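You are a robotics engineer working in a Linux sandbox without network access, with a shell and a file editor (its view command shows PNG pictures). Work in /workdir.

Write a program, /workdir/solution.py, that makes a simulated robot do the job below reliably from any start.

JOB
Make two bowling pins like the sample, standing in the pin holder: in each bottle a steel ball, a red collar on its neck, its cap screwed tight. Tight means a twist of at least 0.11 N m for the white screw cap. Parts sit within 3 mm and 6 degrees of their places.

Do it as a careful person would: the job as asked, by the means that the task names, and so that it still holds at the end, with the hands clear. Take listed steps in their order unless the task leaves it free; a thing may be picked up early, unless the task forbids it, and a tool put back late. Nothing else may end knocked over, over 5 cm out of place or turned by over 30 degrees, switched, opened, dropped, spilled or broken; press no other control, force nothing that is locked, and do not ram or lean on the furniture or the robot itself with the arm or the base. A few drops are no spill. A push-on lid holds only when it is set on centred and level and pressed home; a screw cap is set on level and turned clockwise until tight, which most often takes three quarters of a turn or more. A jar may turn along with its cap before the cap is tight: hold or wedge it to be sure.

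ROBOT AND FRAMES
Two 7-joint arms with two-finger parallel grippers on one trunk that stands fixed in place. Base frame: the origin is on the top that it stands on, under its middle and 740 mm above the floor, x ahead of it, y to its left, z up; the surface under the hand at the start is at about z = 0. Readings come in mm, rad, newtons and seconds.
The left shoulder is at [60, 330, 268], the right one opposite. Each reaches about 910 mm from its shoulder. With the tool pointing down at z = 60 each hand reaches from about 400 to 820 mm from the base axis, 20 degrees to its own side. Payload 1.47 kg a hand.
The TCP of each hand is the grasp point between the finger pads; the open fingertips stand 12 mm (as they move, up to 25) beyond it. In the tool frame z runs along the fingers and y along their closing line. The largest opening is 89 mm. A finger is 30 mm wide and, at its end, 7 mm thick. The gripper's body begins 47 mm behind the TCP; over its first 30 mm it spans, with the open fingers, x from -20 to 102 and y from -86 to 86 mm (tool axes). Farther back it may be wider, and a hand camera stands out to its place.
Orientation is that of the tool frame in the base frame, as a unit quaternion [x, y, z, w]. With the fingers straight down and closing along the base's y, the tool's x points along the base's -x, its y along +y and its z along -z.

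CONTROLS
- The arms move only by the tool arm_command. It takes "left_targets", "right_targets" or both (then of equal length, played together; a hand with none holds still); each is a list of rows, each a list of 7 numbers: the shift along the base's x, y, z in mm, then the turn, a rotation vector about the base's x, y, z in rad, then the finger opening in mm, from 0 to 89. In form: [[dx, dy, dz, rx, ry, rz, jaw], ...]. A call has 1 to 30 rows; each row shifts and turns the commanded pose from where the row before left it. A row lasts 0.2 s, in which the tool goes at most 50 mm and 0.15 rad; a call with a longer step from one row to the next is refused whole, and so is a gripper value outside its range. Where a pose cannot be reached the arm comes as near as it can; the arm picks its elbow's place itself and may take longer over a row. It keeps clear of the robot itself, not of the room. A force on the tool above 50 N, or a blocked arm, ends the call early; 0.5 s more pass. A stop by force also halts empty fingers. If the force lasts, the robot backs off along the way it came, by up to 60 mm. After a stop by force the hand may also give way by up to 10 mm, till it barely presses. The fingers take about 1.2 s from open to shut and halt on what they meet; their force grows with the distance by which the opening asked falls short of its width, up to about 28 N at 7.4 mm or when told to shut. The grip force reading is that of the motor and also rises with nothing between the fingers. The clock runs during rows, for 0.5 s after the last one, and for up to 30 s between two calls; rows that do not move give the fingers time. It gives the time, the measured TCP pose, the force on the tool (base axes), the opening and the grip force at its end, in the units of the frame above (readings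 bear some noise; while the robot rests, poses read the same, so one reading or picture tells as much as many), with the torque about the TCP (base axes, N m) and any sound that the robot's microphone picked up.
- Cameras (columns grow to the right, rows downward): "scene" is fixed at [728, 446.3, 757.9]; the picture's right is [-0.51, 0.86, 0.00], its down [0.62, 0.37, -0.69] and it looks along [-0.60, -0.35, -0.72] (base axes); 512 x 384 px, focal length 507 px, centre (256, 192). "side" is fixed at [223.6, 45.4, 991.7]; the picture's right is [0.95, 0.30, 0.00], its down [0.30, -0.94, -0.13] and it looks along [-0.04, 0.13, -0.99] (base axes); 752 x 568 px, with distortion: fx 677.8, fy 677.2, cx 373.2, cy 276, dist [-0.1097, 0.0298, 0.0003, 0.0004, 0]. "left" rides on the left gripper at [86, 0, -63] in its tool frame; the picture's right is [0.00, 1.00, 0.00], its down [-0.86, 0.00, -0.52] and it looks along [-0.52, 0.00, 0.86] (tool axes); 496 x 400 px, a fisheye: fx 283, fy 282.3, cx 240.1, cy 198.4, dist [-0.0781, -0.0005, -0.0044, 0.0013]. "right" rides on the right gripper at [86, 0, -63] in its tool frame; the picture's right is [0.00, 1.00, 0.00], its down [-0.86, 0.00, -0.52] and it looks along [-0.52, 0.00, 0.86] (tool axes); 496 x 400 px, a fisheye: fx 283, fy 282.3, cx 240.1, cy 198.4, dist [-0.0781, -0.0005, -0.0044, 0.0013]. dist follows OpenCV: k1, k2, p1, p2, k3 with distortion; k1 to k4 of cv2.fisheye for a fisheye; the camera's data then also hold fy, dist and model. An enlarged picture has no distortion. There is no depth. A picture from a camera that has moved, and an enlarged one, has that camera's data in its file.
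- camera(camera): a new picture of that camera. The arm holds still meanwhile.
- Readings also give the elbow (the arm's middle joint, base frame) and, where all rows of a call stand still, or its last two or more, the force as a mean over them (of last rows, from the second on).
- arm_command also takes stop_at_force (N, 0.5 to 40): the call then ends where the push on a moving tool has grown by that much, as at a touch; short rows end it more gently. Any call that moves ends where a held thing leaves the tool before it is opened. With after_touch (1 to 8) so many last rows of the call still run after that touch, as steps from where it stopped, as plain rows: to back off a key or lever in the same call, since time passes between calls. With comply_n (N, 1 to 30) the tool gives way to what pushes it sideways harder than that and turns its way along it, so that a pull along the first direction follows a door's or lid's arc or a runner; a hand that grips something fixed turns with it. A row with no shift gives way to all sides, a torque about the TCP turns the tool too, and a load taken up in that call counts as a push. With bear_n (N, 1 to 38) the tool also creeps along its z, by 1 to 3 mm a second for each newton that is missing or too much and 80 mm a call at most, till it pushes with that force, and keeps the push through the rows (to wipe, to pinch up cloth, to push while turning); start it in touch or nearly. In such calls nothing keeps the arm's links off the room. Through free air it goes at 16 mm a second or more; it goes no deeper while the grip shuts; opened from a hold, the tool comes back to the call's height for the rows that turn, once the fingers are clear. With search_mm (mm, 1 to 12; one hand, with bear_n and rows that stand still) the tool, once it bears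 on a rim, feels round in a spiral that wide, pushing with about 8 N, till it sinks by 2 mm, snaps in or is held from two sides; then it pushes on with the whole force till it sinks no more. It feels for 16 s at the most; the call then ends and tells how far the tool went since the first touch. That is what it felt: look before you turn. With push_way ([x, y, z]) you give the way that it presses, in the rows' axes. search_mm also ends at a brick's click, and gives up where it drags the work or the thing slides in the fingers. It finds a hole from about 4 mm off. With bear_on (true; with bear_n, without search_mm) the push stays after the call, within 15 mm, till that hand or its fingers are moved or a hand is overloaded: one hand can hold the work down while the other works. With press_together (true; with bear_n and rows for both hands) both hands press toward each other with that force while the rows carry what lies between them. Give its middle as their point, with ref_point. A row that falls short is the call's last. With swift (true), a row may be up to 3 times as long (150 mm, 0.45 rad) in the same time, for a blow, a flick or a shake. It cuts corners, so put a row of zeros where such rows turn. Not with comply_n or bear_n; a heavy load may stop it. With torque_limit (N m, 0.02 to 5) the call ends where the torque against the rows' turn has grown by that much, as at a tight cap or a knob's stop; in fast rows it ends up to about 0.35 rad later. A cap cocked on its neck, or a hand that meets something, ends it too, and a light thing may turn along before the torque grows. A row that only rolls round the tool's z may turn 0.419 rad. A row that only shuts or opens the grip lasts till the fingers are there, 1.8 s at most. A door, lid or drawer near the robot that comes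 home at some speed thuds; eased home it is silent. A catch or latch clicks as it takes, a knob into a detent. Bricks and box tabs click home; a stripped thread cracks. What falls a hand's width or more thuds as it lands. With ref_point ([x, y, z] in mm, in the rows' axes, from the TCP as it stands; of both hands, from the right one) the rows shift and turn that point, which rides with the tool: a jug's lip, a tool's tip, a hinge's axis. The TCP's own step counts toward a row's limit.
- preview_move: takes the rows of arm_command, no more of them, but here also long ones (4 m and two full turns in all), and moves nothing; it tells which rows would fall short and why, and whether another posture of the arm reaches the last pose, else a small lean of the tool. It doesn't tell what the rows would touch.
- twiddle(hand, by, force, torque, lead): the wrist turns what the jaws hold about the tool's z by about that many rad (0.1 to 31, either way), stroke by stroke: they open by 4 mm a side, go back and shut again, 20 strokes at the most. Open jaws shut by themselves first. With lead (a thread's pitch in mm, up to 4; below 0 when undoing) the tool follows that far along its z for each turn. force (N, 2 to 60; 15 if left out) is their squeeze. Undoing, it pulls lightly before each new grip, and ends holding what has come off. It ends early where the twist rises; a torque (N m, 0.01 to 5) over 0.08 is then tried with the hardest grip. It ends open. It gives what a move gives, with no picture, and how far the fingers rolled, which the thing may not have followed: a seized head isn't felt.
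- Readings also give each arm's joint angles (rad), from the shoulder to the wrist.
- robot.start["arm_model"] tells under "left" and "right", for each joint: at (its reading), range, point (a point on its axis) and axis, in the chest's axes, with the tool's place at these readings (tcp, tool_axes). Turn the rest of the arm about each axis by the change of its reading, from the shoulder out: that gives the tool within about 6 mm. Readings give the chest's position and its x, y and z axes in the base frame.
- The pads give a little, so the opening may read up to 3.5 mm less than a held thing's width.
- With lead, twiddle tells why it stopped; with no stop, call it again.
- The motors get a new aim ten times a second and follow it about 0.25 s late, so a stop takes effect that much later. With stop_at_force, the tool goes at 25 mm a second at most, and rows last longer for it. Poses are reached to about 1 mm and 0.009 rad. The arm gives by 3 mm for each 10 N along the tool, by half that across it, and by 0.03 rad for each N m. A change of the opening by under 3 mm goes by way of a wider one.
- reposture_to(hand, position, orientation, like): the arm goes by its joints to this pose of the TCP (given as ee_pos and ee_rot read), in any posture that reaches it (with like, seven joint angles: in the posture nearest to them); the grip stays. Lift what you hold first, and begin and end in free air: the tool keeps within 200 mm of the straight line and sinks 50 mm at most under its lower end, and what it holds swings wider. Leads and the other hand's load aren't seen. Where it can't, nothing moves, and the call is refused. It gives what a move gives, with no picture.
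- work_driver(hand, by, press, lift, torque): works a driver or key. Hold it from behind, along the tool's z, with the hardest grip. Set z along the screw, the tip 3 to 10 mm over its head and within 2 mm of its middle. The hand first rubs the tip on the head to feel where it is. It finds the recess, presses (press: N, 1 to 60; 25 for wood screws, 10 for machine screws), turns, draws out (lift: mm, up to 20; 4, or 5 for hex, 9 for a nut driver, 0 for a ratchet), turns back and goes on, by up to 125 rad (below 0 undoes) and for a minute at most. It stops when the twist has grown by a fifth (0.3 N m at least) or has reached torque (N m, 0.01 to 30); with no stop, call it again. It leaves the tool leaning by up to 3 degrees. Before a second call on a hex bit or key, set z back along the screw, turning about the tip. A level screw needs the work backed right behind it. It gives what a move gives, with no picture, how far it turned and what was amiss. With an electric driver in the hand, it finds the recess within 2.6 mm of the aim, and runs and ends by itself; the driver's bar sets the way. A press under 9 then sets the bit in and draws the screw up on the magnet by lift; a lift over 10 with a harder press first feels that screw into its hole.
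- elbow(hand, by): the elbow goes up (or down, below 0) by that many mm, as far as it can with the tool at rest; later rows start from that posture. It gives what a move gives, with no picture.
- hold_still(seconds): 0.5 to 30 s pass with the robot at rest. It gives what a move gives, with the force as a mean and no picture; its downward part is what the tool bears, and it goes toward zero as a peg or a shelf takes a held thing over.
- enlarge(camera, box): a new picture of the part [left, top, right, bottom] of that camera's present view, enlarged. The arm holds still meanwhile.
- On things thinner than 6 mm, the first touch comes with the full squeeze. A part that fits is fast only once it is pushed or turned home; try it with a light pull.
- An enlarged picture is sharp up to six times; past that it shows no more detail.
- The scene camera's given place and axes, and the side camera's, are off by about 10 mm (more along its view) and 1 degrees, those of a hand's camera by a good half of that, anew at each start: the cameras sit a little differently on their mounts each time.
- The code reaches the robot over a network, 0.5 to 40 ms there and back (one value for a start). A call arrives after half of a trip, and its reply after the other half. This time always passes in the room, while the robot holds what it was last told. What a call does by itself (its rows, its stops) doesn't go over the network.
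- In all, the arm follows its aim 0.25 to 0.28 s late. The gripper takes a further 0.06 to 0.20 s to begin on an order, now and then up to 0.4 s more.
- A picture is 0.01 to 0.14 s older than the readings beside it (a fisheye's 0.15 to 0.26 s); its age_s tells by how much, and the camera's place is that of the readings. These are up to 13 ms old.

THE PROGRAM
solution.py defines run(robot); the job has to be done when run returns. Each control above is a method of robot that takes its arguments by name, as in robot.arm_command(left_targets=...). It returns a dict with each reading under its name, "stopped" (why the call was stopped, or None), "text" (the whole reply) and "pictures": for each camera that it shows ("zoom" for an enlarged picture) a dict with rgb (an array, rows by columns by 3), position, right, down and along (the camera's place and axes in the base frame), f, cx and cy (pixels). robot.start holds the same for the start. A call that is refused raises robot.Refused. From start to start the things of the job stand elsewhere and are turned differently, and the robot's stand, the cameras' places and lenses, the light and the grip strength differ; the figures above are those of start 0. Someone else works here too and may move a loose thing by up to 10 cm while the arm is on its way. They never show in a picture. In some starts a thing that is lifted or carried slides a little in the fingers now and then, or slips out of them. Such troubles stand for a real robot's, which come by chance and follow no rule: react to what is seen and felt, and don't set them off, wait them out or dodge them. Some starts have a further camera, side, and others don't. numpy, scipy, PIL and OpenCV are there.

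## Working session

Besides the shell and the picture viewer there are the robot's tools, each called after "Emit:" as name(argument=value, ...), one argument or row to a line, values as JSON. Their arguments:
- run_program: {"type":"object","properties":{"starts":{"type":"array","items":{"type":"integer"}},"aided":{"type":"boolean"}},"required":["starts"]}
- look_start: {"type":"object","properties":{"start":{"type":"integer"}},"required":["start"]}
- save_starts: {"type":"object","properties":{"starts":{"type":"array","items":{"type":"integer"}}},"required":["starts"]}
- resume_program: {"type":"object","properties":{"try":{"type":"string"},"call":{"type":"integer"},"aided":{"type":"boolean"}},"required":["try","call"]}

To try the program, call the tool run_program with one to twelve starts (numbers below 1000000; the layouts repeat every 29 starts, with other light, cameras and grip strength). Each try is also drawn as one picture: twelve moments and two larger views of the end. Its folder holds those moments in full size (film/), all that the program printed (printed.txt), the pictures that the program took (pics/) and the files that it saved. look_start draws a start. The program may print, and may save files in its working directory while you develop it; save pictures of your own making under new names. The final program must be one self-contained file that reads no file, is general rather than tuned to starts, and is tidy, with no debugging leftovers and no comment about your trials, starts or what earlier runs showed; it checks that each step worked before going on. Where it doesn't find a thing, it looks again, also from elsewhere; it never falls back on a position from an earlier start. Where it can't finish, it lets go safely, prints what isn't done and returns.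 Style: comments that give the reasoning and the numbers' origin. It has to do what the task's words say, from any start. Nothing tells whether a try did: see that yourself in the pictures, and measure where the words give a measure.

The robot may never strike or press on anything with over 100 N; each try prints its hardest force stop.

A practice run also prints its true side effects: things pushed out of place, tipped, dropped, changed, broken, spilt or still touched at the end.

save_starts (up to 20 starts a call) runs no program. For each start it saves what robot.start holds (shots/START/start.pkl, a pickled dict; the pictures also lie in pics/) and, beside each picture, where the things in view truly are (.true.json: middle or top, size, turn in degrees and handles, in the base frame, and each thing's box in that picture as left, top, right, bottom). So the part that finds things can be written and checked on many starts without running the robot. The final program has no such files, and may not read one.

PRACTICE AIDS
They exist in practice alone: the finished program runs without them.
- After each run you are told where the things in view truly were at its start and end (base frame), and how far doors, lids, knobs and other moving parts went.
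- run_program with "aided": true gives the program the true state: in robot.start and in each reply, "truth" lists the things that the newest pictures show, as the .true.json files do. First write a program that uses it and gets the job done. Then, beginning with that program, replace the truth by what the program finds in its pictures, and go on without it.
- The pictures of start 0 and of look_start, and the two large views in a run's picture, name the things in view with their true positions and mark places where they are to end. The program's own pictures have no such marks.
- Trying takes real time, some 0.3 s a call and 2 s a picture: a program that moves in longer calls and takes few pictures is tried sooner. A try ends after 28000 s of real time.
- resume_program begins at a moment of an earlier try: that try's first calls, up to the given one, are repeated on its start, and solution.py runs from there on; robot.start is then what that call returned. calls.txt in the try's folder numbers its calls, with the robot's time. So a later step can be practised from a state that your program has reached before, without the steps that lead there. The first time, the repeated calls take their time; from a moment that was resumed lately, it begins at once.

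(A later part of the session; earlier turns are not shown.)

```bash
cd /workdir && ls && wc -l src/*.py && diff -r src src_053 | head -150
```

```text
__pycache__
build.py
calib.pkl
dev.py
devpatch.py
diag_head.py
domes.pkl
dry.py
dryall.sh
ds.py
dv.py
ed.py
exp1.py
expo.py
fake.py
k0.py
kin.py
lg.sh
lib.py
map.pkl
mont.py
pics
pr.sh
pv.py
runs
shots
show.py
solution.py
solution_050.py
solution_053.py
src
src_053
start0
sv.py
svc.pkl
sw.py
swc
t1.py
t10.py
t11.py
t12.py
t13.py
t14.py
t15.py
t16.py
t17.py
t18.py
t19.py
t2.py
t20.py
t21.py
t22.py
t23.py
t24.py
t25.py
t26.py
t27.py
t28.py
t29.py
t3.py
t30.py
t31.py
t32.py
t33.py
t34.py
t35.py
t36.py
t37.py
t38.py
t39.py
t4.py
t40.py
t41.py
t42.py
t43.py
t44.py
t45.py
t46.py
t47.py
t48.py
t49.py
t5.py
t50.py
t51.py
t52.py
t53.py
t54.py
t55.py
t56.py
t57.py
t58.py
t59.py
t6.py
t60.py
t61.py
t62.py
t63.py
t64.py
t65.py
t66.py
t67.py
t68.py
t7.py
t8.py
t9.py
tr.py
tw.py
v
vz.py
   53 src/a_head.py
  306 src/b_arm.py
  261 src/c_camera.py
  388 src/d_find.py
  183 src/e_rig.py
  259 src/f_plan.py
  429 src/g_job.py
 1879 total
diff -r src/d_find.py src_053/d_find.py
247,251d246
<     def hemmed_in(self, part):
<         """Whether a ball will be hard to get at once the empty holes are filled. The gripper is
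<         about 130 mm wide, and a ball cannot be taken by its top."""
<         return part.kind == 'ball' and any(pin.done == 0 and flat_gap(part.pos, pin.place) < 110 for pin in self.pins)
< 
diff -r src/e_rig.py src_053/e_rig.py
111,116d110
<     def open_bearing(self, hand, opening):
<         """Open the fingers while they press down. The push takes a second to build up."""
<         rows = [[0.0] * 6 + [float(jaw)] for jaw in [self.jaw[hand]] * 5 + [opening] * 8]
<         self.jaw[hand] = opening
<         self.call('arm_command', **{hand + '_targets': rows}, bear_n=TOUCH, push_way=[0, 0, -1])
< 
diff -r src/g_job.py src_053/g_job.py
84,85c84,85
<         """Open and draw back. A falling ball can kick the light bottle out of its hole, so at first
<         the fingers open only just enough for the ball, and hold the bottle down by its rim."""
---
>         """Open and draw back. A falling ball can kick the light bottle out of its hole, so at
>         first the fingers open only just enough for it, and stay over the bottle's rim."""
89c89,90
<             rig.open_bearing(hand, width + 3.6)
---
>             rig.grip(hand, width + 3.6)
>             rig.call('hold_still', seconds=1)
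131c132
<             parts.sort(key=lambda part: (not table.hemmed_in(part), -pin.side * table.side(part)))
---
>             parts.sort(key=lambda part: -pin.side * table.side(part))
398,399c399
<         """Survey the table and do all that is left, both pins step by step. The first ball goes in
<         before the second bottle stands in the way."""
---
>         """Survey the table and do all that is left, both pins step by step."""
404c404
<             pin = min(pins, key=lambda pin: max(pin.done, 1))
---
>             pin = min(pins, key=lambda pin: pin.done)
```

```bash
cd /workdir && cat src/g_job.py
```

```text
# ---------------------------------------------------------------- the job

# Where each hand looks from: the TCP's place, its yaw and its lean (degrees). Together they show
# all the table within reach from several sides, also round the robot's foot and the post.
SURVEY = {
    'right': [((230, -20, 290), 0, 0), ((290, 40, 300), 80, -15), ((330, 120, 280), 180, 10),
              ((250, 150, 290), -90, -15), ((430, 20, 290), 180, -15)],
    'left': [((320, 250, 290), 0, -15), ((310, 380, 290), 60, 0), ((340, 470, 280), 180, 10),
             ((260, 520, 290), -90, -15), ((430, 270, 290), 180, -15)]}
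LOOK_GAP = 32.0  # a held part is aimed from this far above its place, so that the camera sees both
# N m. The task asks for 0.11; the mean of three readings scatters by 0.01, and weak pads slip at about 0.2.
TIGHT = 0.15
ASKEW = 6.5  # a part that has missed its place is 11 mm too high or more; heights show up to 3 mm off
NEARBY = np.vstack([np.zeros(3), circle(5, 0, count=6), circle(10, 0, count=10)])  # a fit finds its way from 3 mm off
SLANTS = np.vstack([np.zeros(3), circle(0.35, 0, count=6)[:, [1, 0, 2]] * [0.6, 1, 0]])  # and from 0.15 rad off
ATTEMPTS = 14


class Job:
    def __init__(self, robot):
        self.table = Table()
        self.rig = Rig(robot, self.table)
        self.failed = []  # the tool poses of grips that did not get their part up
        self.way_back = None  # a plan for putting the held part back where it was taken

    def survey(self, vary):
        """Look the table over with both hand cameras. A later round varies the views' places and turns."""
        rig, views = self.rig, []
        self.table.known = False
        for side, stations in SURVEY.items():
            hand = side if side in rig.seeing else OTHER[side]
            rig.park(OTHER[hand])
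            space = rig.space(hand, rig.width(hand))
            poses = [(place + vary * np.array([25.0, 40, 0]), tool_down(*np.radians([yaw + 25 * vary, lean])))
                     for place, yaw, lean in stations]
            goals = [q[0] for _, q in filter(None, (best_posture(space, [pose]) for pose in poses))]
            while goals:
                rig.travel(hand, goals.pop(int(np.argmin([abs(q - rig.joints(hand)).max() for q in goals]))))
                views.append(rig.look(hand))
        self.table.update(views)

    def look_closely(self, hand, part):
        """Measure a loose part again from close by. A ball mirrors the table along its rim, so
        less of its outline shows, and it takes an enlarged picture to place it."""
        if self.table.measure([self.rig.look(hand)], part, (6, 4, 3, 2)) < (0.25 if part.kind == 'ball' else 0.45):
            raise Setback(f'the {part.kind} is no longer where it was seen')
        if part.kind == 'ball':
            view = self.rig.look(hand, part.solids()[0])
            part.pos = (best_fit(view, [Part('ball', part.pos)], freedom([3, 3, 0], [0, 0, 0])) or part).pos

    def take(self, plan):
        """Go to a loose part and lift it. Gives False where the robot will not make that grip."""
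        rig, part, hand, grip = self.rig, plan.part, plan.hand, plan.grip
        self.failed.append(grip.on(part))
        rig.park(OTHER[hand])
        rig.grip(hand, grip.opening)
        rig.travel(hand, plan.posture)
        if hand in rig.seeing:
            self.look_closely(hand, part)
        pos, axes = grip.on(part)
        if not rig.reaches(hand, pos - axes[:, 2]):
            return False
        rig.move(hand, pos - (50 if part.kind != 'bottle' else 70) * axes[:, 2], axes)
        if not rig.feel(hand, pos - axes[:, 2], axes, TOUCH):
            raise Setback(f'the fingers met something on their way to the {part.kind}')
        rig.align(hand, pos, 0.9, 1.3)
        held = grip.holding(part.kind)
        held.pos += (pos - rig.pose(hand)[0]) @ axes * [1, 0, 1]
        self.clasp(hand, part.kind)
        rig.held[hand], self.way_back = held, (0.0, [plan.posture], part.pos)
        self.table.loose.remove(part)
        rig.feel(hand, pos + LIFT * UP, None, 15)
        self.failed.pop()
        rig.move(hand, pos - APPROACH * axes[:, 2])
        return True

    def clasp(self, hand, kind):
        """Shut the fingers on a part; its width tells that they have it. The pads give by up to 3.5 mm."""
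        self.rig.grip(hand, 0)
        if not -4.5 < self.rig.width(hand) - 2 * RADIUS[kind] < 2:
            raise Setback(f'the {hand} hand did not get hold of the {kind}')

    def let_go(self, hand):
        """Open and draw back. A falling ball can kick the light bottle out of its hole, so at first
        the fingers open only just enough for the ball, and hold the bottle down by its rim."""
        rig, width = self.rig, self.rig.width(hand)
        kind, rig.held[hand] = rig.held[hand].kind, None
        if kind == 'ball':
            rig.open_bearing(hand, width + 3.6)
        rig.grip(hand, width + RELEASE)
        pos, axes = rig.pose(hand)
        rig.move(hand, pos - 35 * axes[:, 2] + 4 * UP, step=12)
        rig.move(hand, withdrawn(pos, axes))

    def plan_aside(self, hand, held, without=()):
        """The cost and posture for standing a held part on a free spot, and that seat."""
        for spot in self.table.free_spots():
            seat = spot + HALF_HEIGHT[held.kind] * UP
            plan = plan_setting(self.rig, hand, held, seat + 2 * UP, 60, without)
            if plan:
                return *plan, seat
        return None

    def set_aside(self, hand, planned):
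        """Put the held part down on a free spot, or else as it was planned."""
        rig, held = self.rig, self.rig.held[hand]
        _, goals, seat = self.plan_aside(hand, held) or planned
        rig.park(OTHER[hand])
        rig.travel(hand, *goals)
        pos = rig.pose(hand)[0] + seat - rig.load(hand).pos
        rig.feel(hand, pos + 6 * UP, None, TOUCH)
        rig.press(hand, pos[2] - 15)
        self.table.loose.append(Part(held.kind, np.r_[rig.load(hand).pos[:2], seat[2]]))
        self.let_go(hand)

    def first_plan(self, parts, onward):
        """The first of the parts that a hand can take and set down again, and how. In a tight
        corner only a finer search finds a grip."""
        for step, part in itertools.product((18, 6), parts):
            plan = plan_taking(self.rig, part, step, lambda hand, held: onward(hand, held, [part]), self.failed)
            if plan:
                return plan
        return None

    def fetch(self, kind, pin):
        """Take up a part of that kind, with a hand that can bring it to the pin. Where no grip
        allows that, the part or one of its neighbours is first moved to a free spot."""
        table, unmoved = self.table, list(self.table.loose)
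        for _ in range(8):
            parts = [part for part in table.loose if part.kind == kind]
            parts.sort(key=lambda part: (not table.hemmed_in(part), -pin.side * table.side(part)))
            if not parts:
                raise Setback(f'no {kind} was found')
            plan = self.first_plan(parts, lambda hand, held, without: self.plan_fitting(hand, held, pin, without))
            if plan:
                if self.take(plan):
                    return plan
                continue
            gaps = {other: min(flat_gap(other.pos, part.pos) for part in parts) for other in unmoved}
            neighbours = sorted((other for other in unmoved if gaps[other] < 110), key=gaps.get)
            plan = self.first_plan(neighbours, self.plan_aside)
            if plan is None:
                break
            if self.take(plan):
                unmoved.remove(plan.part)
                self.set_aside(plan.hand, plan.onward)
        raise Setback(f'no hand can get at the {kind}')

    def plan_fitting(self, hand, held, pin, without=()):
        if hand not in self.rig.seeing:
            return None
        hover = MEETS[held.kind] + LOOK_GAP - HOME[held.kind]
        return plan_setting(self.rig, hand, held, pin.part(held.kind).pos, hover, [pin, *without], aimed=True)

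    def locate(self, view, pin, covers=()):
        """Measure where a pin, or its empty hole, stands; parts that may hide it are given. Gives the
        height at which it shows: the cameras' places are only known to about 2 mm along their view."""
        table = self.table
        old = table.holder if pin.done == 0 else pin.part('bottle')
        behind = [part for other in table.pins for part in other.parts() if other is not pin or part.kind != 'bottle']
        behind += [*covers] + [table.holder] * (pin.done > 0)
        new = best_fit(view, [type(old)(old.kind, old.pos + shift, old.axes, behind) for shift in NEARBY],
                       freedom([4, 4, 3], [0, 0, 0.02]))
        if new is None:
            raise Setback(f'the {old.kind} is no longer where it was seen')
        if pin.done == 0:
            table.slabs[1] = Slab(new.kind, new.pos * [1, 1, 0], new.axes)
        pin.place = table.hole(pin) if pin.done == 0 else new.pos * [1, 1, 0]
        return new.pos[2]

    def aim(self, hand, pin):
        """Measure the held part and its place in one picture, so that the camera's errors cancel.
        The pads mostly centre a part between them to a degree or so; along them it may have slid or tipped."""
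        rig = self.rig
        part, (pos, axes) = rig.load(hand), rig.pose(hand)
        level = MEETS[part.kind] - HALF_HEIGHT[part.kind]
        round_place = [circle(26, z, pin.place) for z in (level, max(level - 35, 24))]
        view = rig.look(hand, np.vstack(part.solids() + round_place))
        slants = np.zeros((1, 3)) if part.kind == 'ball' else SLANTS
        guesses = [Part(part.kind, part.pos + axes @ slide, turn @ part.axes)
                   for turn in Rotation.from_rotvec(slants @ axes.T).as_matrix() for slide in NEARBY[:, [0, 2, 1]]]
        seen = best_fit(view, guesses, freedom([3, 0.5, 3], [0, 0, 0] if part.kind == 'ball' else [0.02, 0.1, 0], axes))
        if seen:
            rig.held[hand] = Part(part.kind, (seen.pos - pos) @ axes, axes.T @ seen.axes)
        self.locate(view, pin, [rig.load(hand)])

    def hook(self, hand, pin, axes):
        """A collar or cap fits its neck to under a millimetre, finer than the arm moves. So it is
        tipped, its low edge dipped beside the neck and drawn against it, and only then set level.
        The bottle gives by that millimetre or two, and so centres itself in the bore."""
        rig, held, aslant = self.rig, self.rig.held[hand], tipped(axes)
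        low = unit(aslant @ held.axis * [1, 1, 0])
        edge = held.pos + BORE * low @ axes - HALF_HEIGHT[held.kind] * held.axis
        rim = pin.place + (HOME['bottle'] + HALF_HEIGHT['bottle']) * UP + NECK_RADIUS * low
        rig.move(hand, rim + 3.5 * low + 7 * UP - aslant @ edge, aslant, step=15)
        rig.align(hand, rim + 3.5 * low + 3 * UP - aslant @ edge, 0.7)
        way = (3.5, 3, aslant), (-1.2, 3, aslant), (-1.2, 3.5, axes), (BORE - NECK_RADIUS, 6, axes)
        for out, depth, turned in way:
            rig.feel(hand, rim + out * low - depth * UP - turned @ edge, turned, TOUCH)

    def fit_in(self, hand, pin, planned):
        """Lower the held part to its place. The height at which it bears tells whether it went home."""
        rig = self.rig
        kind, plan = rig.held[hand].kind, self.plan_fitting(hand, rig.held[hand], pin) or planned
        rig.travel(hand, *np.roll(plan[1], -pin.setbacks, axis=0))  # after a setback, from another side
        above = rig.pose(hand)
        for _ in range(5):
            self.aim(hand, pin)
            held, axes = rig.held[hand], rig.pose(hand)[1]
            axes = upright(held, np.arctan2(-axes[0, 1], axes[1, 1]))
            origin = pin.place + setting_origin(held, axes)
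            if kind in HOOKED:
                self.hook(hand, pin, axes)
            else:
                rig.move(hand, origin + (MEETS[kind] + 20) * UP, axes, step=15)
                rig.feel(hand, origin + (MEETS[kind] + 8) * UP, axes, TOUCH)
                rig.align(hand, origin + (MEETS[kind] + 5) * UP, 0.7)
            rig.press(hand, origin[2] + HOME[kind] + 0.7)
            if rig.pose(hand)[0][2] < origin[2] + HOME[kind] + 3:
                return self.let_go(hand)
            rig.feel(hand, np.r_[rig.pose(hand)[0][:2], above[0][2]], None, 15)
            rig.move(hand, *above)
        raise Setback(f'the {kind} would not go into its place')

    def inspect(self, view, pin, kind):
        """Find what was put on a pin; gives that part as it sits, or None."""
        behind = {'bottle': [self.table.holder], 'collar': pin.parts(), 'cap': []}[kind]
        heights = [HOME[kind]] + [TIGHT_CAP_HEIGHT] * (kind == 'cap') + [*np.linspace(HOME[kind], MEETS[kind], 4)[1:]]
        part = best_fit(view, [Part(kind, pin.place + height * UP, behind=behind) for height in heights],
                        freedom([1, 1, 4], [0.05, 0.05, 0]))
        # The edges of a bare neck can pass for a collar's, and a collar's for a cap's; the colour tells.
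        red = part and view.sample(view.shade('red'), part.world(circle(15.5, 5))).mean() > 0.3
        return part if red == (kind == 'collar') else None

    def holds_ball(self, pin):
        """Look straight down the bottle's neck. The floor is evenly dull, its light varying by
        a third; a ball shines more than twice as brightly as the shadow round it."""
        hand, posture = plan_looking(self.rig, pin.place, -0.4, 265)
        self.rig.park(OTHER[hand])
        self.rig.travel(hand, posture)
        view = self.rig.look(hand, circle(14, 124, pin.place))
        self.locate(view, pin)
        inside = np.vstack([circle(radius, 124, pin.place) for radius in np.arange(1, 7.6, 0.25)])
        dark, bright = np.percentile(view.sample(view.shade('light'), inside), [4, 85])
        return bright > 1.7 * dark

    def is_home(self, pin, kind, hand=None):
        """Check a step by sight. A part that sits askew counts as a loose one, to be taken up again."""
        if kind == 'ball':
            return self.holds_ball(pin)
        if hand is None:
            hand, posture = plan_looking(self.rig, pin.place, 0, 265)
            self.rig.park(OTHER[hand])
            self.rig.travel(hand, posture)
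        part = self.inspect(self.rig.look(hand, pin.outline(20 if kind == 'bottle' else 85)), pin, kind)
        if part and part.pos[2] < HOME[kind] + ASKEW:
            return flat_gap(part.pos, pin.place) < 5
        self.table.loose += [part] if part else []
        return False

    def twist(self, hand, pin):
        """The torque with which a hand turns a cap clockwise: the mean of what both wrists
        feel about the pin's axis."""
        rig = self.rig
        felt = {h: rig.last[h + '_ft_torque'][2] + np.cross(rig.pose(h)[0] - pin.place, rig.force(h))[2] / 1000
                for h in HANDS}
        return (felt[hand] - felt[OTHER[hand]]) / 2

    def turn(self, hand, pin, angle, step, **options):
        """Turn the tool clockwise about the pin's axis; gives the angle that it really turned by."""
        rig = self.rig
        (pos, axes), count = rig.pose(hand), int(np.ceil(angle / step))
        rig.rows(hand, [[0, 0, 0, 0, 0, -angle / count]] * count + [np.zeros(6)],
                 ref_point=[*map(float, (pin.place - pos)[:2]), 0.0], **options)
        return -Rotation.from_matrix(rig.pose(hand)[1] @ axes.T).as_rotvec()[2]

    def screw(self, plan, pin):
        """Turn the cap clockwise, stroke by stroke, till it is tight."""
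        rig, hand, (last, first), turned = self.rig, plan.hand, plan.yaws, 0.0
        while turned < 14:  # the thread takes a turn and a half, and draws the cap down 3.3 mm a turn
            pos, axes = cap_grip(pin.place + max(TIGHT_CAP_HEIGHT, HOME['cap'] - turned / 2) * UP, first)
            rig.grip(hand, CAP_OPENING)
            rig.move(hand, pos, axes)
            rig.align(hand, pos, 0.9)
            self.clasp(hand, 'cap')
            left, twists = first - last, []
            while left > 0.3:
                made = self.turn(hand, pin, left - 0.2, 0.14, torque_limit=0.1, bear_n=BEARING, push_way=[0, 0, -1])
                # A stop by torque lets the wrists spring back. So the cap is then turned on in
                # small plain steps, after which the twist stands and can be read.
                seated = bool(rig.last['stopped'])
                while seated and made < left:
                    made += max(0.03, self.turn(hand, pin, 0.045, 0.03))
                    twists.append(self.twist(hand, pin))
                    if sum(twists[-3:]) > 3 * TIGHT:
                        return
                    seated = twists[-1] > 0.05
                left, turned = left - max(made, 0.2), turned + max(made, 0.2)
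        raise Setback('the cap did not get tight')

    def visit_cap(self, plan, pin):
        """Come down on a held pin's cap, screw it tight and go up again."""
        rig, hand, yaw = self.rig, plan.hand, np.mean(plan.yaws)
        rig.grip(hand, CAP_OPENING)
        rig.travel(hand, plan.above)
        if hand in rig.seeing:
            cap = self.inspect(rig.look(hand, pin.outline(85)), pin, 'cap')
            if cap is None:
                raise Setback('the cap is no longer on the bottle')
            pin.place = cap.pos * [1, 1, 0]
        if not rig.feel(hand, *cap_grip(pin.part('cap').pos, yaw), TOUCH):
            raise Setback('the fingers met something on their way to the cap')
        self.screw(plan, pin)
        rig.grip(hand, CAP_OPENING)
        rig.move(hand, *cap_grip(pin.part('cap').pos, yaw))
        rig.move(hand, *cap_grip(pin.part('cap').pos, yaw, OVER_CAP), step=15)

    def hold(self, plan, pin):
        """Take a pin's bottle from the side."""
        rig, hand, (pos, axes), planned = self.rig, OTHER[plan.hand], plan.hold, pin.place
        rig.park(plan.hand)
        rig.grip(hand, HOLD_OPENING)
        rig.travel(hand, plan.beside)
        self.locate(rig.look(hand, pin.outline(60)), pin)
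        pos = pos + pin.place - planned
        rig.move(hand, pos - 50 * axes[:, 2], axes)
        if not rig.feel(hand, pos, axes, TOUCH):
            raise Setback('the fingers met something on their way to the bottle')
        rig.align(hand, pos, 0.5)
        self.clasp(hand, 'bottle')

    def tighten(self, pin):
        """One hand holds the bottle from the side while the other screws its cap down."""
        rig, plan = self.rig, plan_screwing(self.rig, pin)
        if plan is None:
            raise Setback('the hands cannot both get at the pin')
        self.hold(plan, pin)
        hand = OTHER[plan.hand]
        (pos, axes), place = rig.pose(hand), pin.place
        for shift in plan.carry:
            rig.feel(hand, pos + shift, axes, 15)
        pin.place = place + (rig.pose(hand)[0] - pos) * [1, 1, 0]
        try:
            self.visit_cap(plan, pin)
        finally:  # tight or not, a pin that was lifted out goes back into its hole
            self.retreat(plan.hand)
            if plan.carry:
                for shift in plan.carry[-2::-1]:
                    rig.feel(hand, pos + shift, axes, 15)
                rig.align(hand, pos + 17 * UP, 0.7)
                rig.press(hand, pos[2] + 0.7)
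                pin.place = place
        rig.grip(hand, HOLD_OPENING)
        rig.move(hand, pos - 50 * axes[:, 2], step=15)
        rig.move(hand, withdrawn(pos, axes))
        # A cocked cap gets tight too, but stays up. Its height is taken against the bottle's, from the side.
        view = rig.look(hand, pin.outline(60))
        error, cap = self.locate(view, pin) - HOME['bottle'], self.inspect(view, pin, 'cap')
        if cap is None or error > ASKEW or cap.pos[2] - error > (TIGHT_CAP_HEIGHT + HOME['cap']) / 2:
            raise Setback('the pin is not right down in its hole, or its cap not right down on it')

    def advance(self, pin):
        """Do a pin's next step."""
        if pin.done == len(STEPS):
            self.tighten(pin)
        else:
            kind = STEPS[pin.done]
            # A part that is missing after a setback may have ended in its place all the same.
            if not (pin.setbacks and self.table.lacks(kind) and self.is_home(pin, kind)):
                plan = self.fetch(kind, pin)
                self.fit_in(plan.hand, pin, plan.onward)
                if not self.is_home(pin, kind, plan.hand):
                    raise Setback(f'the {kind} does not sit in its place')
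        pin.done, pin.setbacks = pin.done + 1, 0

    def retreat(self, hand):
        """Get a hand away from the table. What it carries is first put down on a free spot."""
        rig = self.rig
        pos, axes = rig.pose(hand)
        if rig.held[hand]:
            if pos[2] < 170:
                rig.feel(hand, pos + 50 * UP, None, 15)
            self.set_aside(hand, self.way_back)
        elif pos[2] < 170:
            if rig.jaw[hand] == 0:
                rig.grip(hand, min(OPEN, rig.width(hand) + RELEASE))
            rig.feel(hand, pos - 60 * axes[:, 2], None, 15)
        rig.park(hand)

    def clear_away(self):
        for hand in sorted(HANDS, key=lambda hand: -self.rig.pose(hand)[0][2]):
            self.retreat(hand)

    def unfinished(self):
        return [pin for pin in self.table.pins if pin.done <= len(STEPS)]

    def work(self, attempt):
        """Survey the table and do all that is left, both pins step by step. The first ball goes in
        before the second bottle stands in the way."""
        if attempt:
            self.clear_away()
        self.survey((attempt + 1) % 3 - 1)
        while pins := [pin for pin in self.unfinished() if pin.setbacks < 4]:
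            pin = min(pins, key=lambda pin: max(pin.done, 1))
            try:
                self.advance(pin)
            except Setback:
                pin.setbacks += 1
                raise


def persist(robot, action, times):
    """Call action(attempt) till it goes through."""
    for attempt in range(times):
        try:
            return action(attempt)
        except (Setback, robot.Refused) as setback:
            print('Setback:', setback)


def run(robot):
    job = Job(robot)
    persist(robot, job.work, ATTEMPTS)
    persist(robot, lambda attempt: job.clear_away(), 4)
    for pin in job.unfinished():
        left = [f'put the {kind} in' for kind in STEPS[pin.done:]] + ['tighten the cap']
        print('Not done for one pin:', ', '.join(left))
    if not job.unfinished():
        print('Both pins are made.')
```

```bash
cd /workdir && cat src/a_head.py src/f_plan.py
```

```text
"""Make two bowling pins: bottle into the holder, ball in, collar on, cap screwed tight.

The hand cameras survey the table and are calibrated from those same pictures. Each part
is measured again from close by just before it is taken, and once more in the fingers.
The holder does not grip a bottle, so one hand holds it while the other tightens the cap.
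Lengths are in mm, angles in rad, and all places are in the base frame.
"""
import heapq
import itertools
import time
from dataclasses import dataclass

import cv2
import numpy as np
from scipy import ndimage
from scipy.linalg import block_diag
from scipy.spatial.distance import cdist
from scipy.spatial.transform import Rotation

HANDS = ('left', 'right')
OTHER = {'left': 'right', 'right': 'left'}
UP = np.array([0.0, 0.0, 1.0])


class Setback(Exception):
    """A step did not work; the job looks at the table again and tries anew."""


def unit(v):
    return v / (np.linalg.norm(v, axis=-1, keepdims=True) + 1e-12)


def flat_gap(a, b):
    """Horizontal distance between two places."""
    return float(np.hypot(a[0] - b[0], a[1] - b[1]))


def rot_z(a):
    c, s, o = np.cos(a), np.sin(a), np.zeros(np.shape(a))
    return np.stack([c, -s, o, s, c, o, o, o, o + 1], -1).reshape(np.shape(a) + (3, 3))


def rot_y(a):
    c, s, o = np.cos(a), np.sin(a), np.zeros(np.shape(a))
    return np.stack([c, o, s, o, o + 1, o, -s, o, c], -1).reshape(np.shape(a) + (3, 3))


def tool_down(yaw, lean=0.0):
    """Tool axes with a level closing line. The camera faces along yaw; a positive lean
    swings the fingers from straight down toward that direction."""
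    return rot_z(yaw) @ rot_y(np.pi - lean)


# ---------------------------------------------------------------- grips

APPROACH = 85.0  # how far back along the fingers a part is looked at before it is taken
LIFT = 14.0  # how far it is raised straight up before the hand draws back again
# The fingertips' height above a part's underside. Low parts need all of the pads that they can get.
TIP_CLEARANCE = {'cap': 4.0, 'collar': 1.0, 'ball': 1.0}
RELEASE = 14.0  # how much wider than a part the fingers open to let go
HOOKED = ('collar', 'cap')  # the parts that go over the neck
BOTTLE_GRIP = 6.0  # above its middle: still on the straight wall, and well over the holder


@dataclass
class Grip:
    """A way to hold a part: the tool's pose in the part's frame, and the opening to come in with."""
    pos: np.ndarray
    axes: np.ndarray
    lean: float
    opening: float
    cost: float

    def on(self, part):
        return part.world(self.pos), part.axes @ self.axes

    def holding(self, kind):
        return Part(kind, -self.pos @ self.axes, self.axes.T)


def grip_point(kind, lean, lift=0.0):
    """Where the part's middle lies in the tool frame. Low parts are taken with the fingertips
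    just off the table, or `lift` higher; the more the tool leans, the nearer to their low corner."""
    up, sine, side = tool_down(0, lean)[2], abs(np.sin(lean)), np.sign(lean)
    if kind == 'bottle':
        return np.array([0, 0, 12 + lift]) - BOTTLE_GRIP * up
    tip, height = fingertip(2 * RADIUS[kind]), HALF_HEIGHT[kind] - TIP_CLEARANCE[kind] - lift
    if kind == 'ball':  # it shoots out unless its middle is well on the pads: equally far from both edges
        inset = height / (np.cos(lean) + sine)
        return np.array([side * (FINGER_HALF_WIDTH - inset), 0, tip - inset])
    inset = min(FINGER_HALF_WIDTH, 2.5 / max(sine, 1e-3))
    return np.array([side * (FINGER_HALF_WIDTH - inset), 0, tip]) + (height - inset * sine) * up


def grips(rig, hand, part, step):
    """For each turn (in steps of so many degrees) and lean of the tool, the best way to set
    the fingers round a part. Cheapest first."""
    width, ways = 2 * RADIUS[part.kind], []
    # To clear a neighbour, the fingers may be set higher (mm: cost) or to one side of the part's middle.
    lifts = {'bottle': {0: 0, 4: 1}, 'ball': {0: 0, 1.5: 1.5, 3: 5, 4: 8},
             'collar': {0: 0, 1: 0.7, 3: 2, 5: 3.5}, 'cap': {0: 0, 2: 1, 4: 2}}[part.kind]
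    asides = {'bottle': [0], 'ball': [0, -5, 5, -9, 9]}.get(part.kind, [0, -6, 6])
    for lean in np.radians([0, -15, -30, -45, 15, 30] + ([-60, -75] if part.tilt > 0.8 else [])):
        for yaw in np.radians(np.arange(0, 360, step)):
            axes = tool_down(yaw, lean)
            world = part.axes @ axes
            # A leaning tool has less of the pads on the part, and sees less if its camera dips.
            cost = 2.5 * abs(world[2, 1]) + (1 + world[2, 2]) * 4 + abs(lean) * (2 if lean > 0 else 0.8)
            if world[2, 2] < -0.68 and abs(world[2, 1]) < 0.4:
                ways += [(len(ways), axes, aside * rot_z(yaw)[:, 0] - axes @ grip_point(part.kind, lean, lift), lean,
                          cost + lifts[lift] + abs(aside) / 8) for lift in lifts for aside in ([0] if lean else asides)]
    family, axes, pos, lean, cost = map(np.array, zip(*ways))
    poses = part.world(pos), part.axes @ axes
    # Shutting fingers may nudge a loose neighbour aside, but must not scrape on anything fixed.
    shuts = rig.space(hand, width, without=rig.table.loose).tool_gaps(*poses) > 0.3
    found = {}
    for opening, extra in ((width + 20, 0.0), (width + 10, 0.7)):
        space = rig.space(hand, opening, without=[part])
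        clear = sum(space.tool_gaps(*poses, wider) > 0.3 for wider in (0, 2, 5, 9))
        for i in np.flatnonzero(shuts & (clear > 0)):
            grip = Grip(pos[i], axes[i], lean[i], opening, cost[i] + extra + (3.0, 1.4, 0.5, 0.0)[clear[i] - 1])
            found[family[i]] = min(found.get(family[i], grip), grip, key=lambda g: g.cost)
    return sorted(found.values(), key=lambda g: g.cost)


@dataclass
class Taking:
    """A part, the hand and grip for it, the posture to come from, and the plan for setting it down."""
    part: Part
    hand: str
    grip: Grip
    posture: np.ndarray
    onward: tuple


def plan_taking(rig, part, step, onward, failed):
    """The cheapest way to take a part. `onward(hand, held)` plans how to set it down again from
    that grip, and gives the cost first, or None. Grips like the `failed` tool poses cost more."""
    options = [(hand, grip) for hand in HANDS if flat_gap(part.pos, SHOULDER[hand]) < 830
               for grip in grips(rig, hand, part, step)]
    for _, grip in options:
        pos, axes = grip.on(part)
        grip.cost += 3 * sum(flat_gap(pos, old[0]) < 30 and abs(axes - old[1]).max() < 0.5 for old in failed)
    best, later, feasible = (np.inf, None), {}, 0
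    for hand, grip in sorted(options, key=lambda option: option[1].cost):
        if grip.cost + 1.0 > best[0] or feasible > 24:
            break
        pos, axes = grip.on(part)
        if later.get((hand, grip.lean), 0) is None:
            continue
        way = [pos - APPROACH * axes[:, 2], pos - APPROACH / 2 * axes[:, 2], pos, pos + LIFT * UP]
        space = rig.space(hand, grip.opening, without=[part])
        found = best_posture(space, [(at, axes) for at in way], rig.joints(hand))
        if found:
            if (hand, grip.lean) not in later:
                later[hand, grip.lean] = onward(hand, grip.holding(part.kind))
            if then := later[hand, grip.lean]:
                feasible += 1
                taking = Taking(part, hand, grip, found[1][0], then)
                best = min(best, (grip.cost + found[0] + then[0], taking), key=lambda pair: pair[0])
    return best[1]


def upright(held, yaw):
    """Tool axes that stand a held part upright, with the camera facing along yaw. A slant across
    the pads is within the error of measurement up to 0.1 rad; beyond that the part is wedged so."""
    along, across = np.arctan2(-held.axis[0], -held.axis[2]), np.arcsin(held.axis[1]) * (abs(held.axis[1]) > 0.1)
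    return tool_down(yaw) @ Rotation.from_euler('XY', [-across, -along]).as_matrix()


def setting_origin(held, axes):
    """Where the TCP is to be, from the seat of a held part's middle. A part may have slid so deep
    between the fingers that it is their tips which meet what it is set on."""
    foot = axes @ held.world([0, 0, -HALF_HEIGHT[held.kind]])
    tips = fingertip(2 * RADIUS[held.kind]) * axes[2, 2] - FINGER_HALF_WIDTH * abs(axes[2, 0])
    return (max(0, foot[2] + 1 - tips) - HALF_HEIGHT[held.kind]) * UP - foot


def tipped(axes):
    """Tool axes at which a collar or cap is hooked over the neck: tipped toward the plumb line, or past it."""
    return axes @ rot_y(-0.33 if axes[2, 0] > 0.1 else 0.33)


def withdrawn(pos, axes):
    """Where the hand goes after letting go: back along its fingers, and a little up."""
    return pos - 60 * axes[:, 2] + 25 * UP


def plan_setting(rig, hand, held, seat, hover, without, aimed=False):
    """The cost, and the best few postures from which to lower a held part by `hover` onto `seat`:
    a free spot, or with `aimed` its place on a pin."""
    space, found = rig.space(hand, 2 * RADIUS[held.kind] + RELEASE, without=without), []
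    for yaw in np.radians(np.arange(0, 360, 30)):
        axes = upright(held, yaw)
        pos = seat + setting_origin(held, axes)
        way = [(pos + hover * UP, axes), (pos, axes), (withdrawn(pos, axes), axes)]
        if aimed and held.kind != 'bottle':  # straight above the neck, the part would hide it from the camera
            ahead, sight = rot_z(yaw)[:, 0], axes @ (held.pos - CAMERA_AT)
            way[0] = way[0][0] + max(0, 34 - 40 * (sight @ ahead) / -sight[2]) * ahead, axes
        if aimed and held.kind in HOOKED:
            way.insert(1, (seat + (MEETS[held.kind] - HOME[held.kind]) * UP - tipped(axes) @ held.pos, tipped(axes)))
        if held.kind != 'bottle' or space.tool_gaps(pos, axes) > 6:  # it may have slid in the fingers
            found.append(best_posture(space, way, rig.joints(hand)))
    found = sorted(filter(None, found), key=lambda pair: pair[0])
    return (found[0][0] + 2 / len(found), [q[0] for _, q in found[:3]]) if found else None  # few ways mean a tight spot


def plan_looking(rig, point, lean, camera_height):
    """The hand and posture that best look at a point: straight down on it, or without a lean aslant."""
    found = []
    for hand in rig.seeing:
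        space = rig.space(hand, rig.width(hand))
        for yaw in np.radians(np.arange(0, 360, 30)):
            axes = tool_down(yaw, lean)
            pos = np.r_[point[:2], camera_height] - axes @ (CAMERA_AT * [bool(lean), 1, 1])
            best = best_posture(space, [(pos, axes)], rig.joints(hand))
            found += [(best[0] + flat_gap(rig.pose(hand)[0], point) / 200, hand, best[1][0])] if best else []
    if not found:
        raise Setback('no hand can look at the pin')
    return min(found, key=lambda way: way[0])[1:]


HOLD_OPENING, CAP_OPENING = 62.0, 43.0
OVER_CAP = 65.0  # from this far above its grip the hand looks at a cap that it is to turn


def plan_holding(space, place, carry):
    """Ways to take a standing bottle from the side, below its shoulder, and to bring it through
    the shifts in `carry`: cost, the postures on the way, and the tool's pose. Cheapest first."""
    holds = []
    for yaw in np.radians(np.arange(0, 360, 15)):
        for lean, height in ((-1.35, 57), (-1.35, 66), (-1.15, 64)):
            axes = tool_down(yaw, lean)
            pos = np.r_[place[:2], height] - 13 * axes[:, 2]
            way = [withdrawn(pos, axes), pos - 50 * axes[:, 2], pos] + [pos + shift for shift in carry]
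            clear = space.tool_gaps(np.array(way[2:]), axes).min() > 8
            found = clear and best_posture(space, [(at, axes) for at in way])
            if found:
                holds.append((*found, (pos, axes)))
                break
    return sorted(holds, key=lambda hold: hold[0])


def cap_grip(cap, yaw, above=0.0):
    axes = tool_down(yaw)
    return cap + above * UP - axes @ grip_point('cap', 0), axes


def sweep(hand, cap, yaw, posture):
    """The yaws, to both sides of the given one, at which the arm reaches a cap, and its postures."""
    found = {yaw: posture}
    for step in (0.2, -0.2):
        at, q = yaw, posture
        while abs(at - yaw) < 3 and (q := nearest_posture(hand, *cap_grip(cap, at + step), q)) is not None:
            at += step
            if q[3] > 0.75 and abs(q[6]) < 2.85:  # short of the straight elbow and the roll's ends
                found[at] = q
    return np.array(sorted(found)), np.array([found[at] for at in sorted(found)])


@dataclass
class Screwing:
    """One hand turns a cap from above, between two yaws, while the other holds the bottle."""
    hand: str
    above: np.ndarray
    yaws: tuple
    beside: np.ndarray
    hold: tuple
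    carry: list


def longest_stroke(space, turning):
    """The indices of the longest row of free postures: 2.8 rad at most, which one call can turn."""
    runs, count = ndimage.label((space.gaps(turning) >= ROW_ROOM + [0, 6, 5]).all(1))
    stroke = np.flatnonzero(runs == 1 + np.argmax(np.bincount(runs)[1:])) if count else []
    return stroke[max(0, len(stroke) // 2 - 7):][:15]


def screwings(rig, pin, hand, carry):
    """The ways in which that hand can turn a pin's cap, with their costs. Long strokes cost least."""
    other, cap = OTHER[hand], pin.part('cap').pos + (carry[-1] if carry else 0)
    space, tops = rig.space(hand, CAP_OPENING, without=[pin]), []
    for yaw in np.radians(np.arange(0, 360, 30)):
        top = best_posture(space, [cap_grip(cap, yaw, OVER_CAP), cap_grip(cap, yaw)])
        tops += [(*top, yaw)] if top else []
    for top_cost, top, yaw in sorted(tops, key=lambda top: top[0])[:2]:
        yaws, turning = sweep(hand, cap, yaw, top[1])
        links = np.vstack([rig.spheres(hand, rig.parked(hand))] + [rig.spheres(hand, q)[:len(LINK_OF)] for q in top])
        holds = plan_holding(rig.space(other, HOLD_OPENING, None, [pin], links), pin.place, carry)
        for hold_cost, hold, pose in holds[:8]:
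            holding = rig.spheres(other, hold[-1], 2 * RADIUS['bottle'])
            stroke = longest_stroke(rig.space(hand, CAP_OPENING, None, [pin], holding), turning)
            if len(stroke) < 5:
                continue
            ends, middle = tuple(yaws[stroke[[0, -1]]]), turning[stroke[len(stroke) // 2]]
            above = nearest_posture(hand, *cap_grip(cap, np.mean(ends), OVER_CAP), middle)
            if above is not None:
                yield top_cost + hold_cost + 60 / len(stroke), Screwing(hand, above, ends, hold[0], pose, carry)


def plan_screwing(rig, pin):
    """How to tighten a pin's cap. Right in front of an arm's foot there is no room for both
    hands; there the holding hand lifts the pin out and brings it before the holder."""
    along, across, _ = rig.table.holder.axes.T
    front = 80 * np.sign(across[0]) * across
    for carry in ([], [22 * UP, 22 * UP + front, front - 100 * pin.side * along]):
        plans = [plan for holding in rig.seeing for plan in screwings(rig, pin, OTHER[holding], carry)]
        if plans:  # after a setback another one is tried
            return sorted(plans, key=lambda plan: plan[0])[3 * pin.setbacks % len(plans)][1]
    return None
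```

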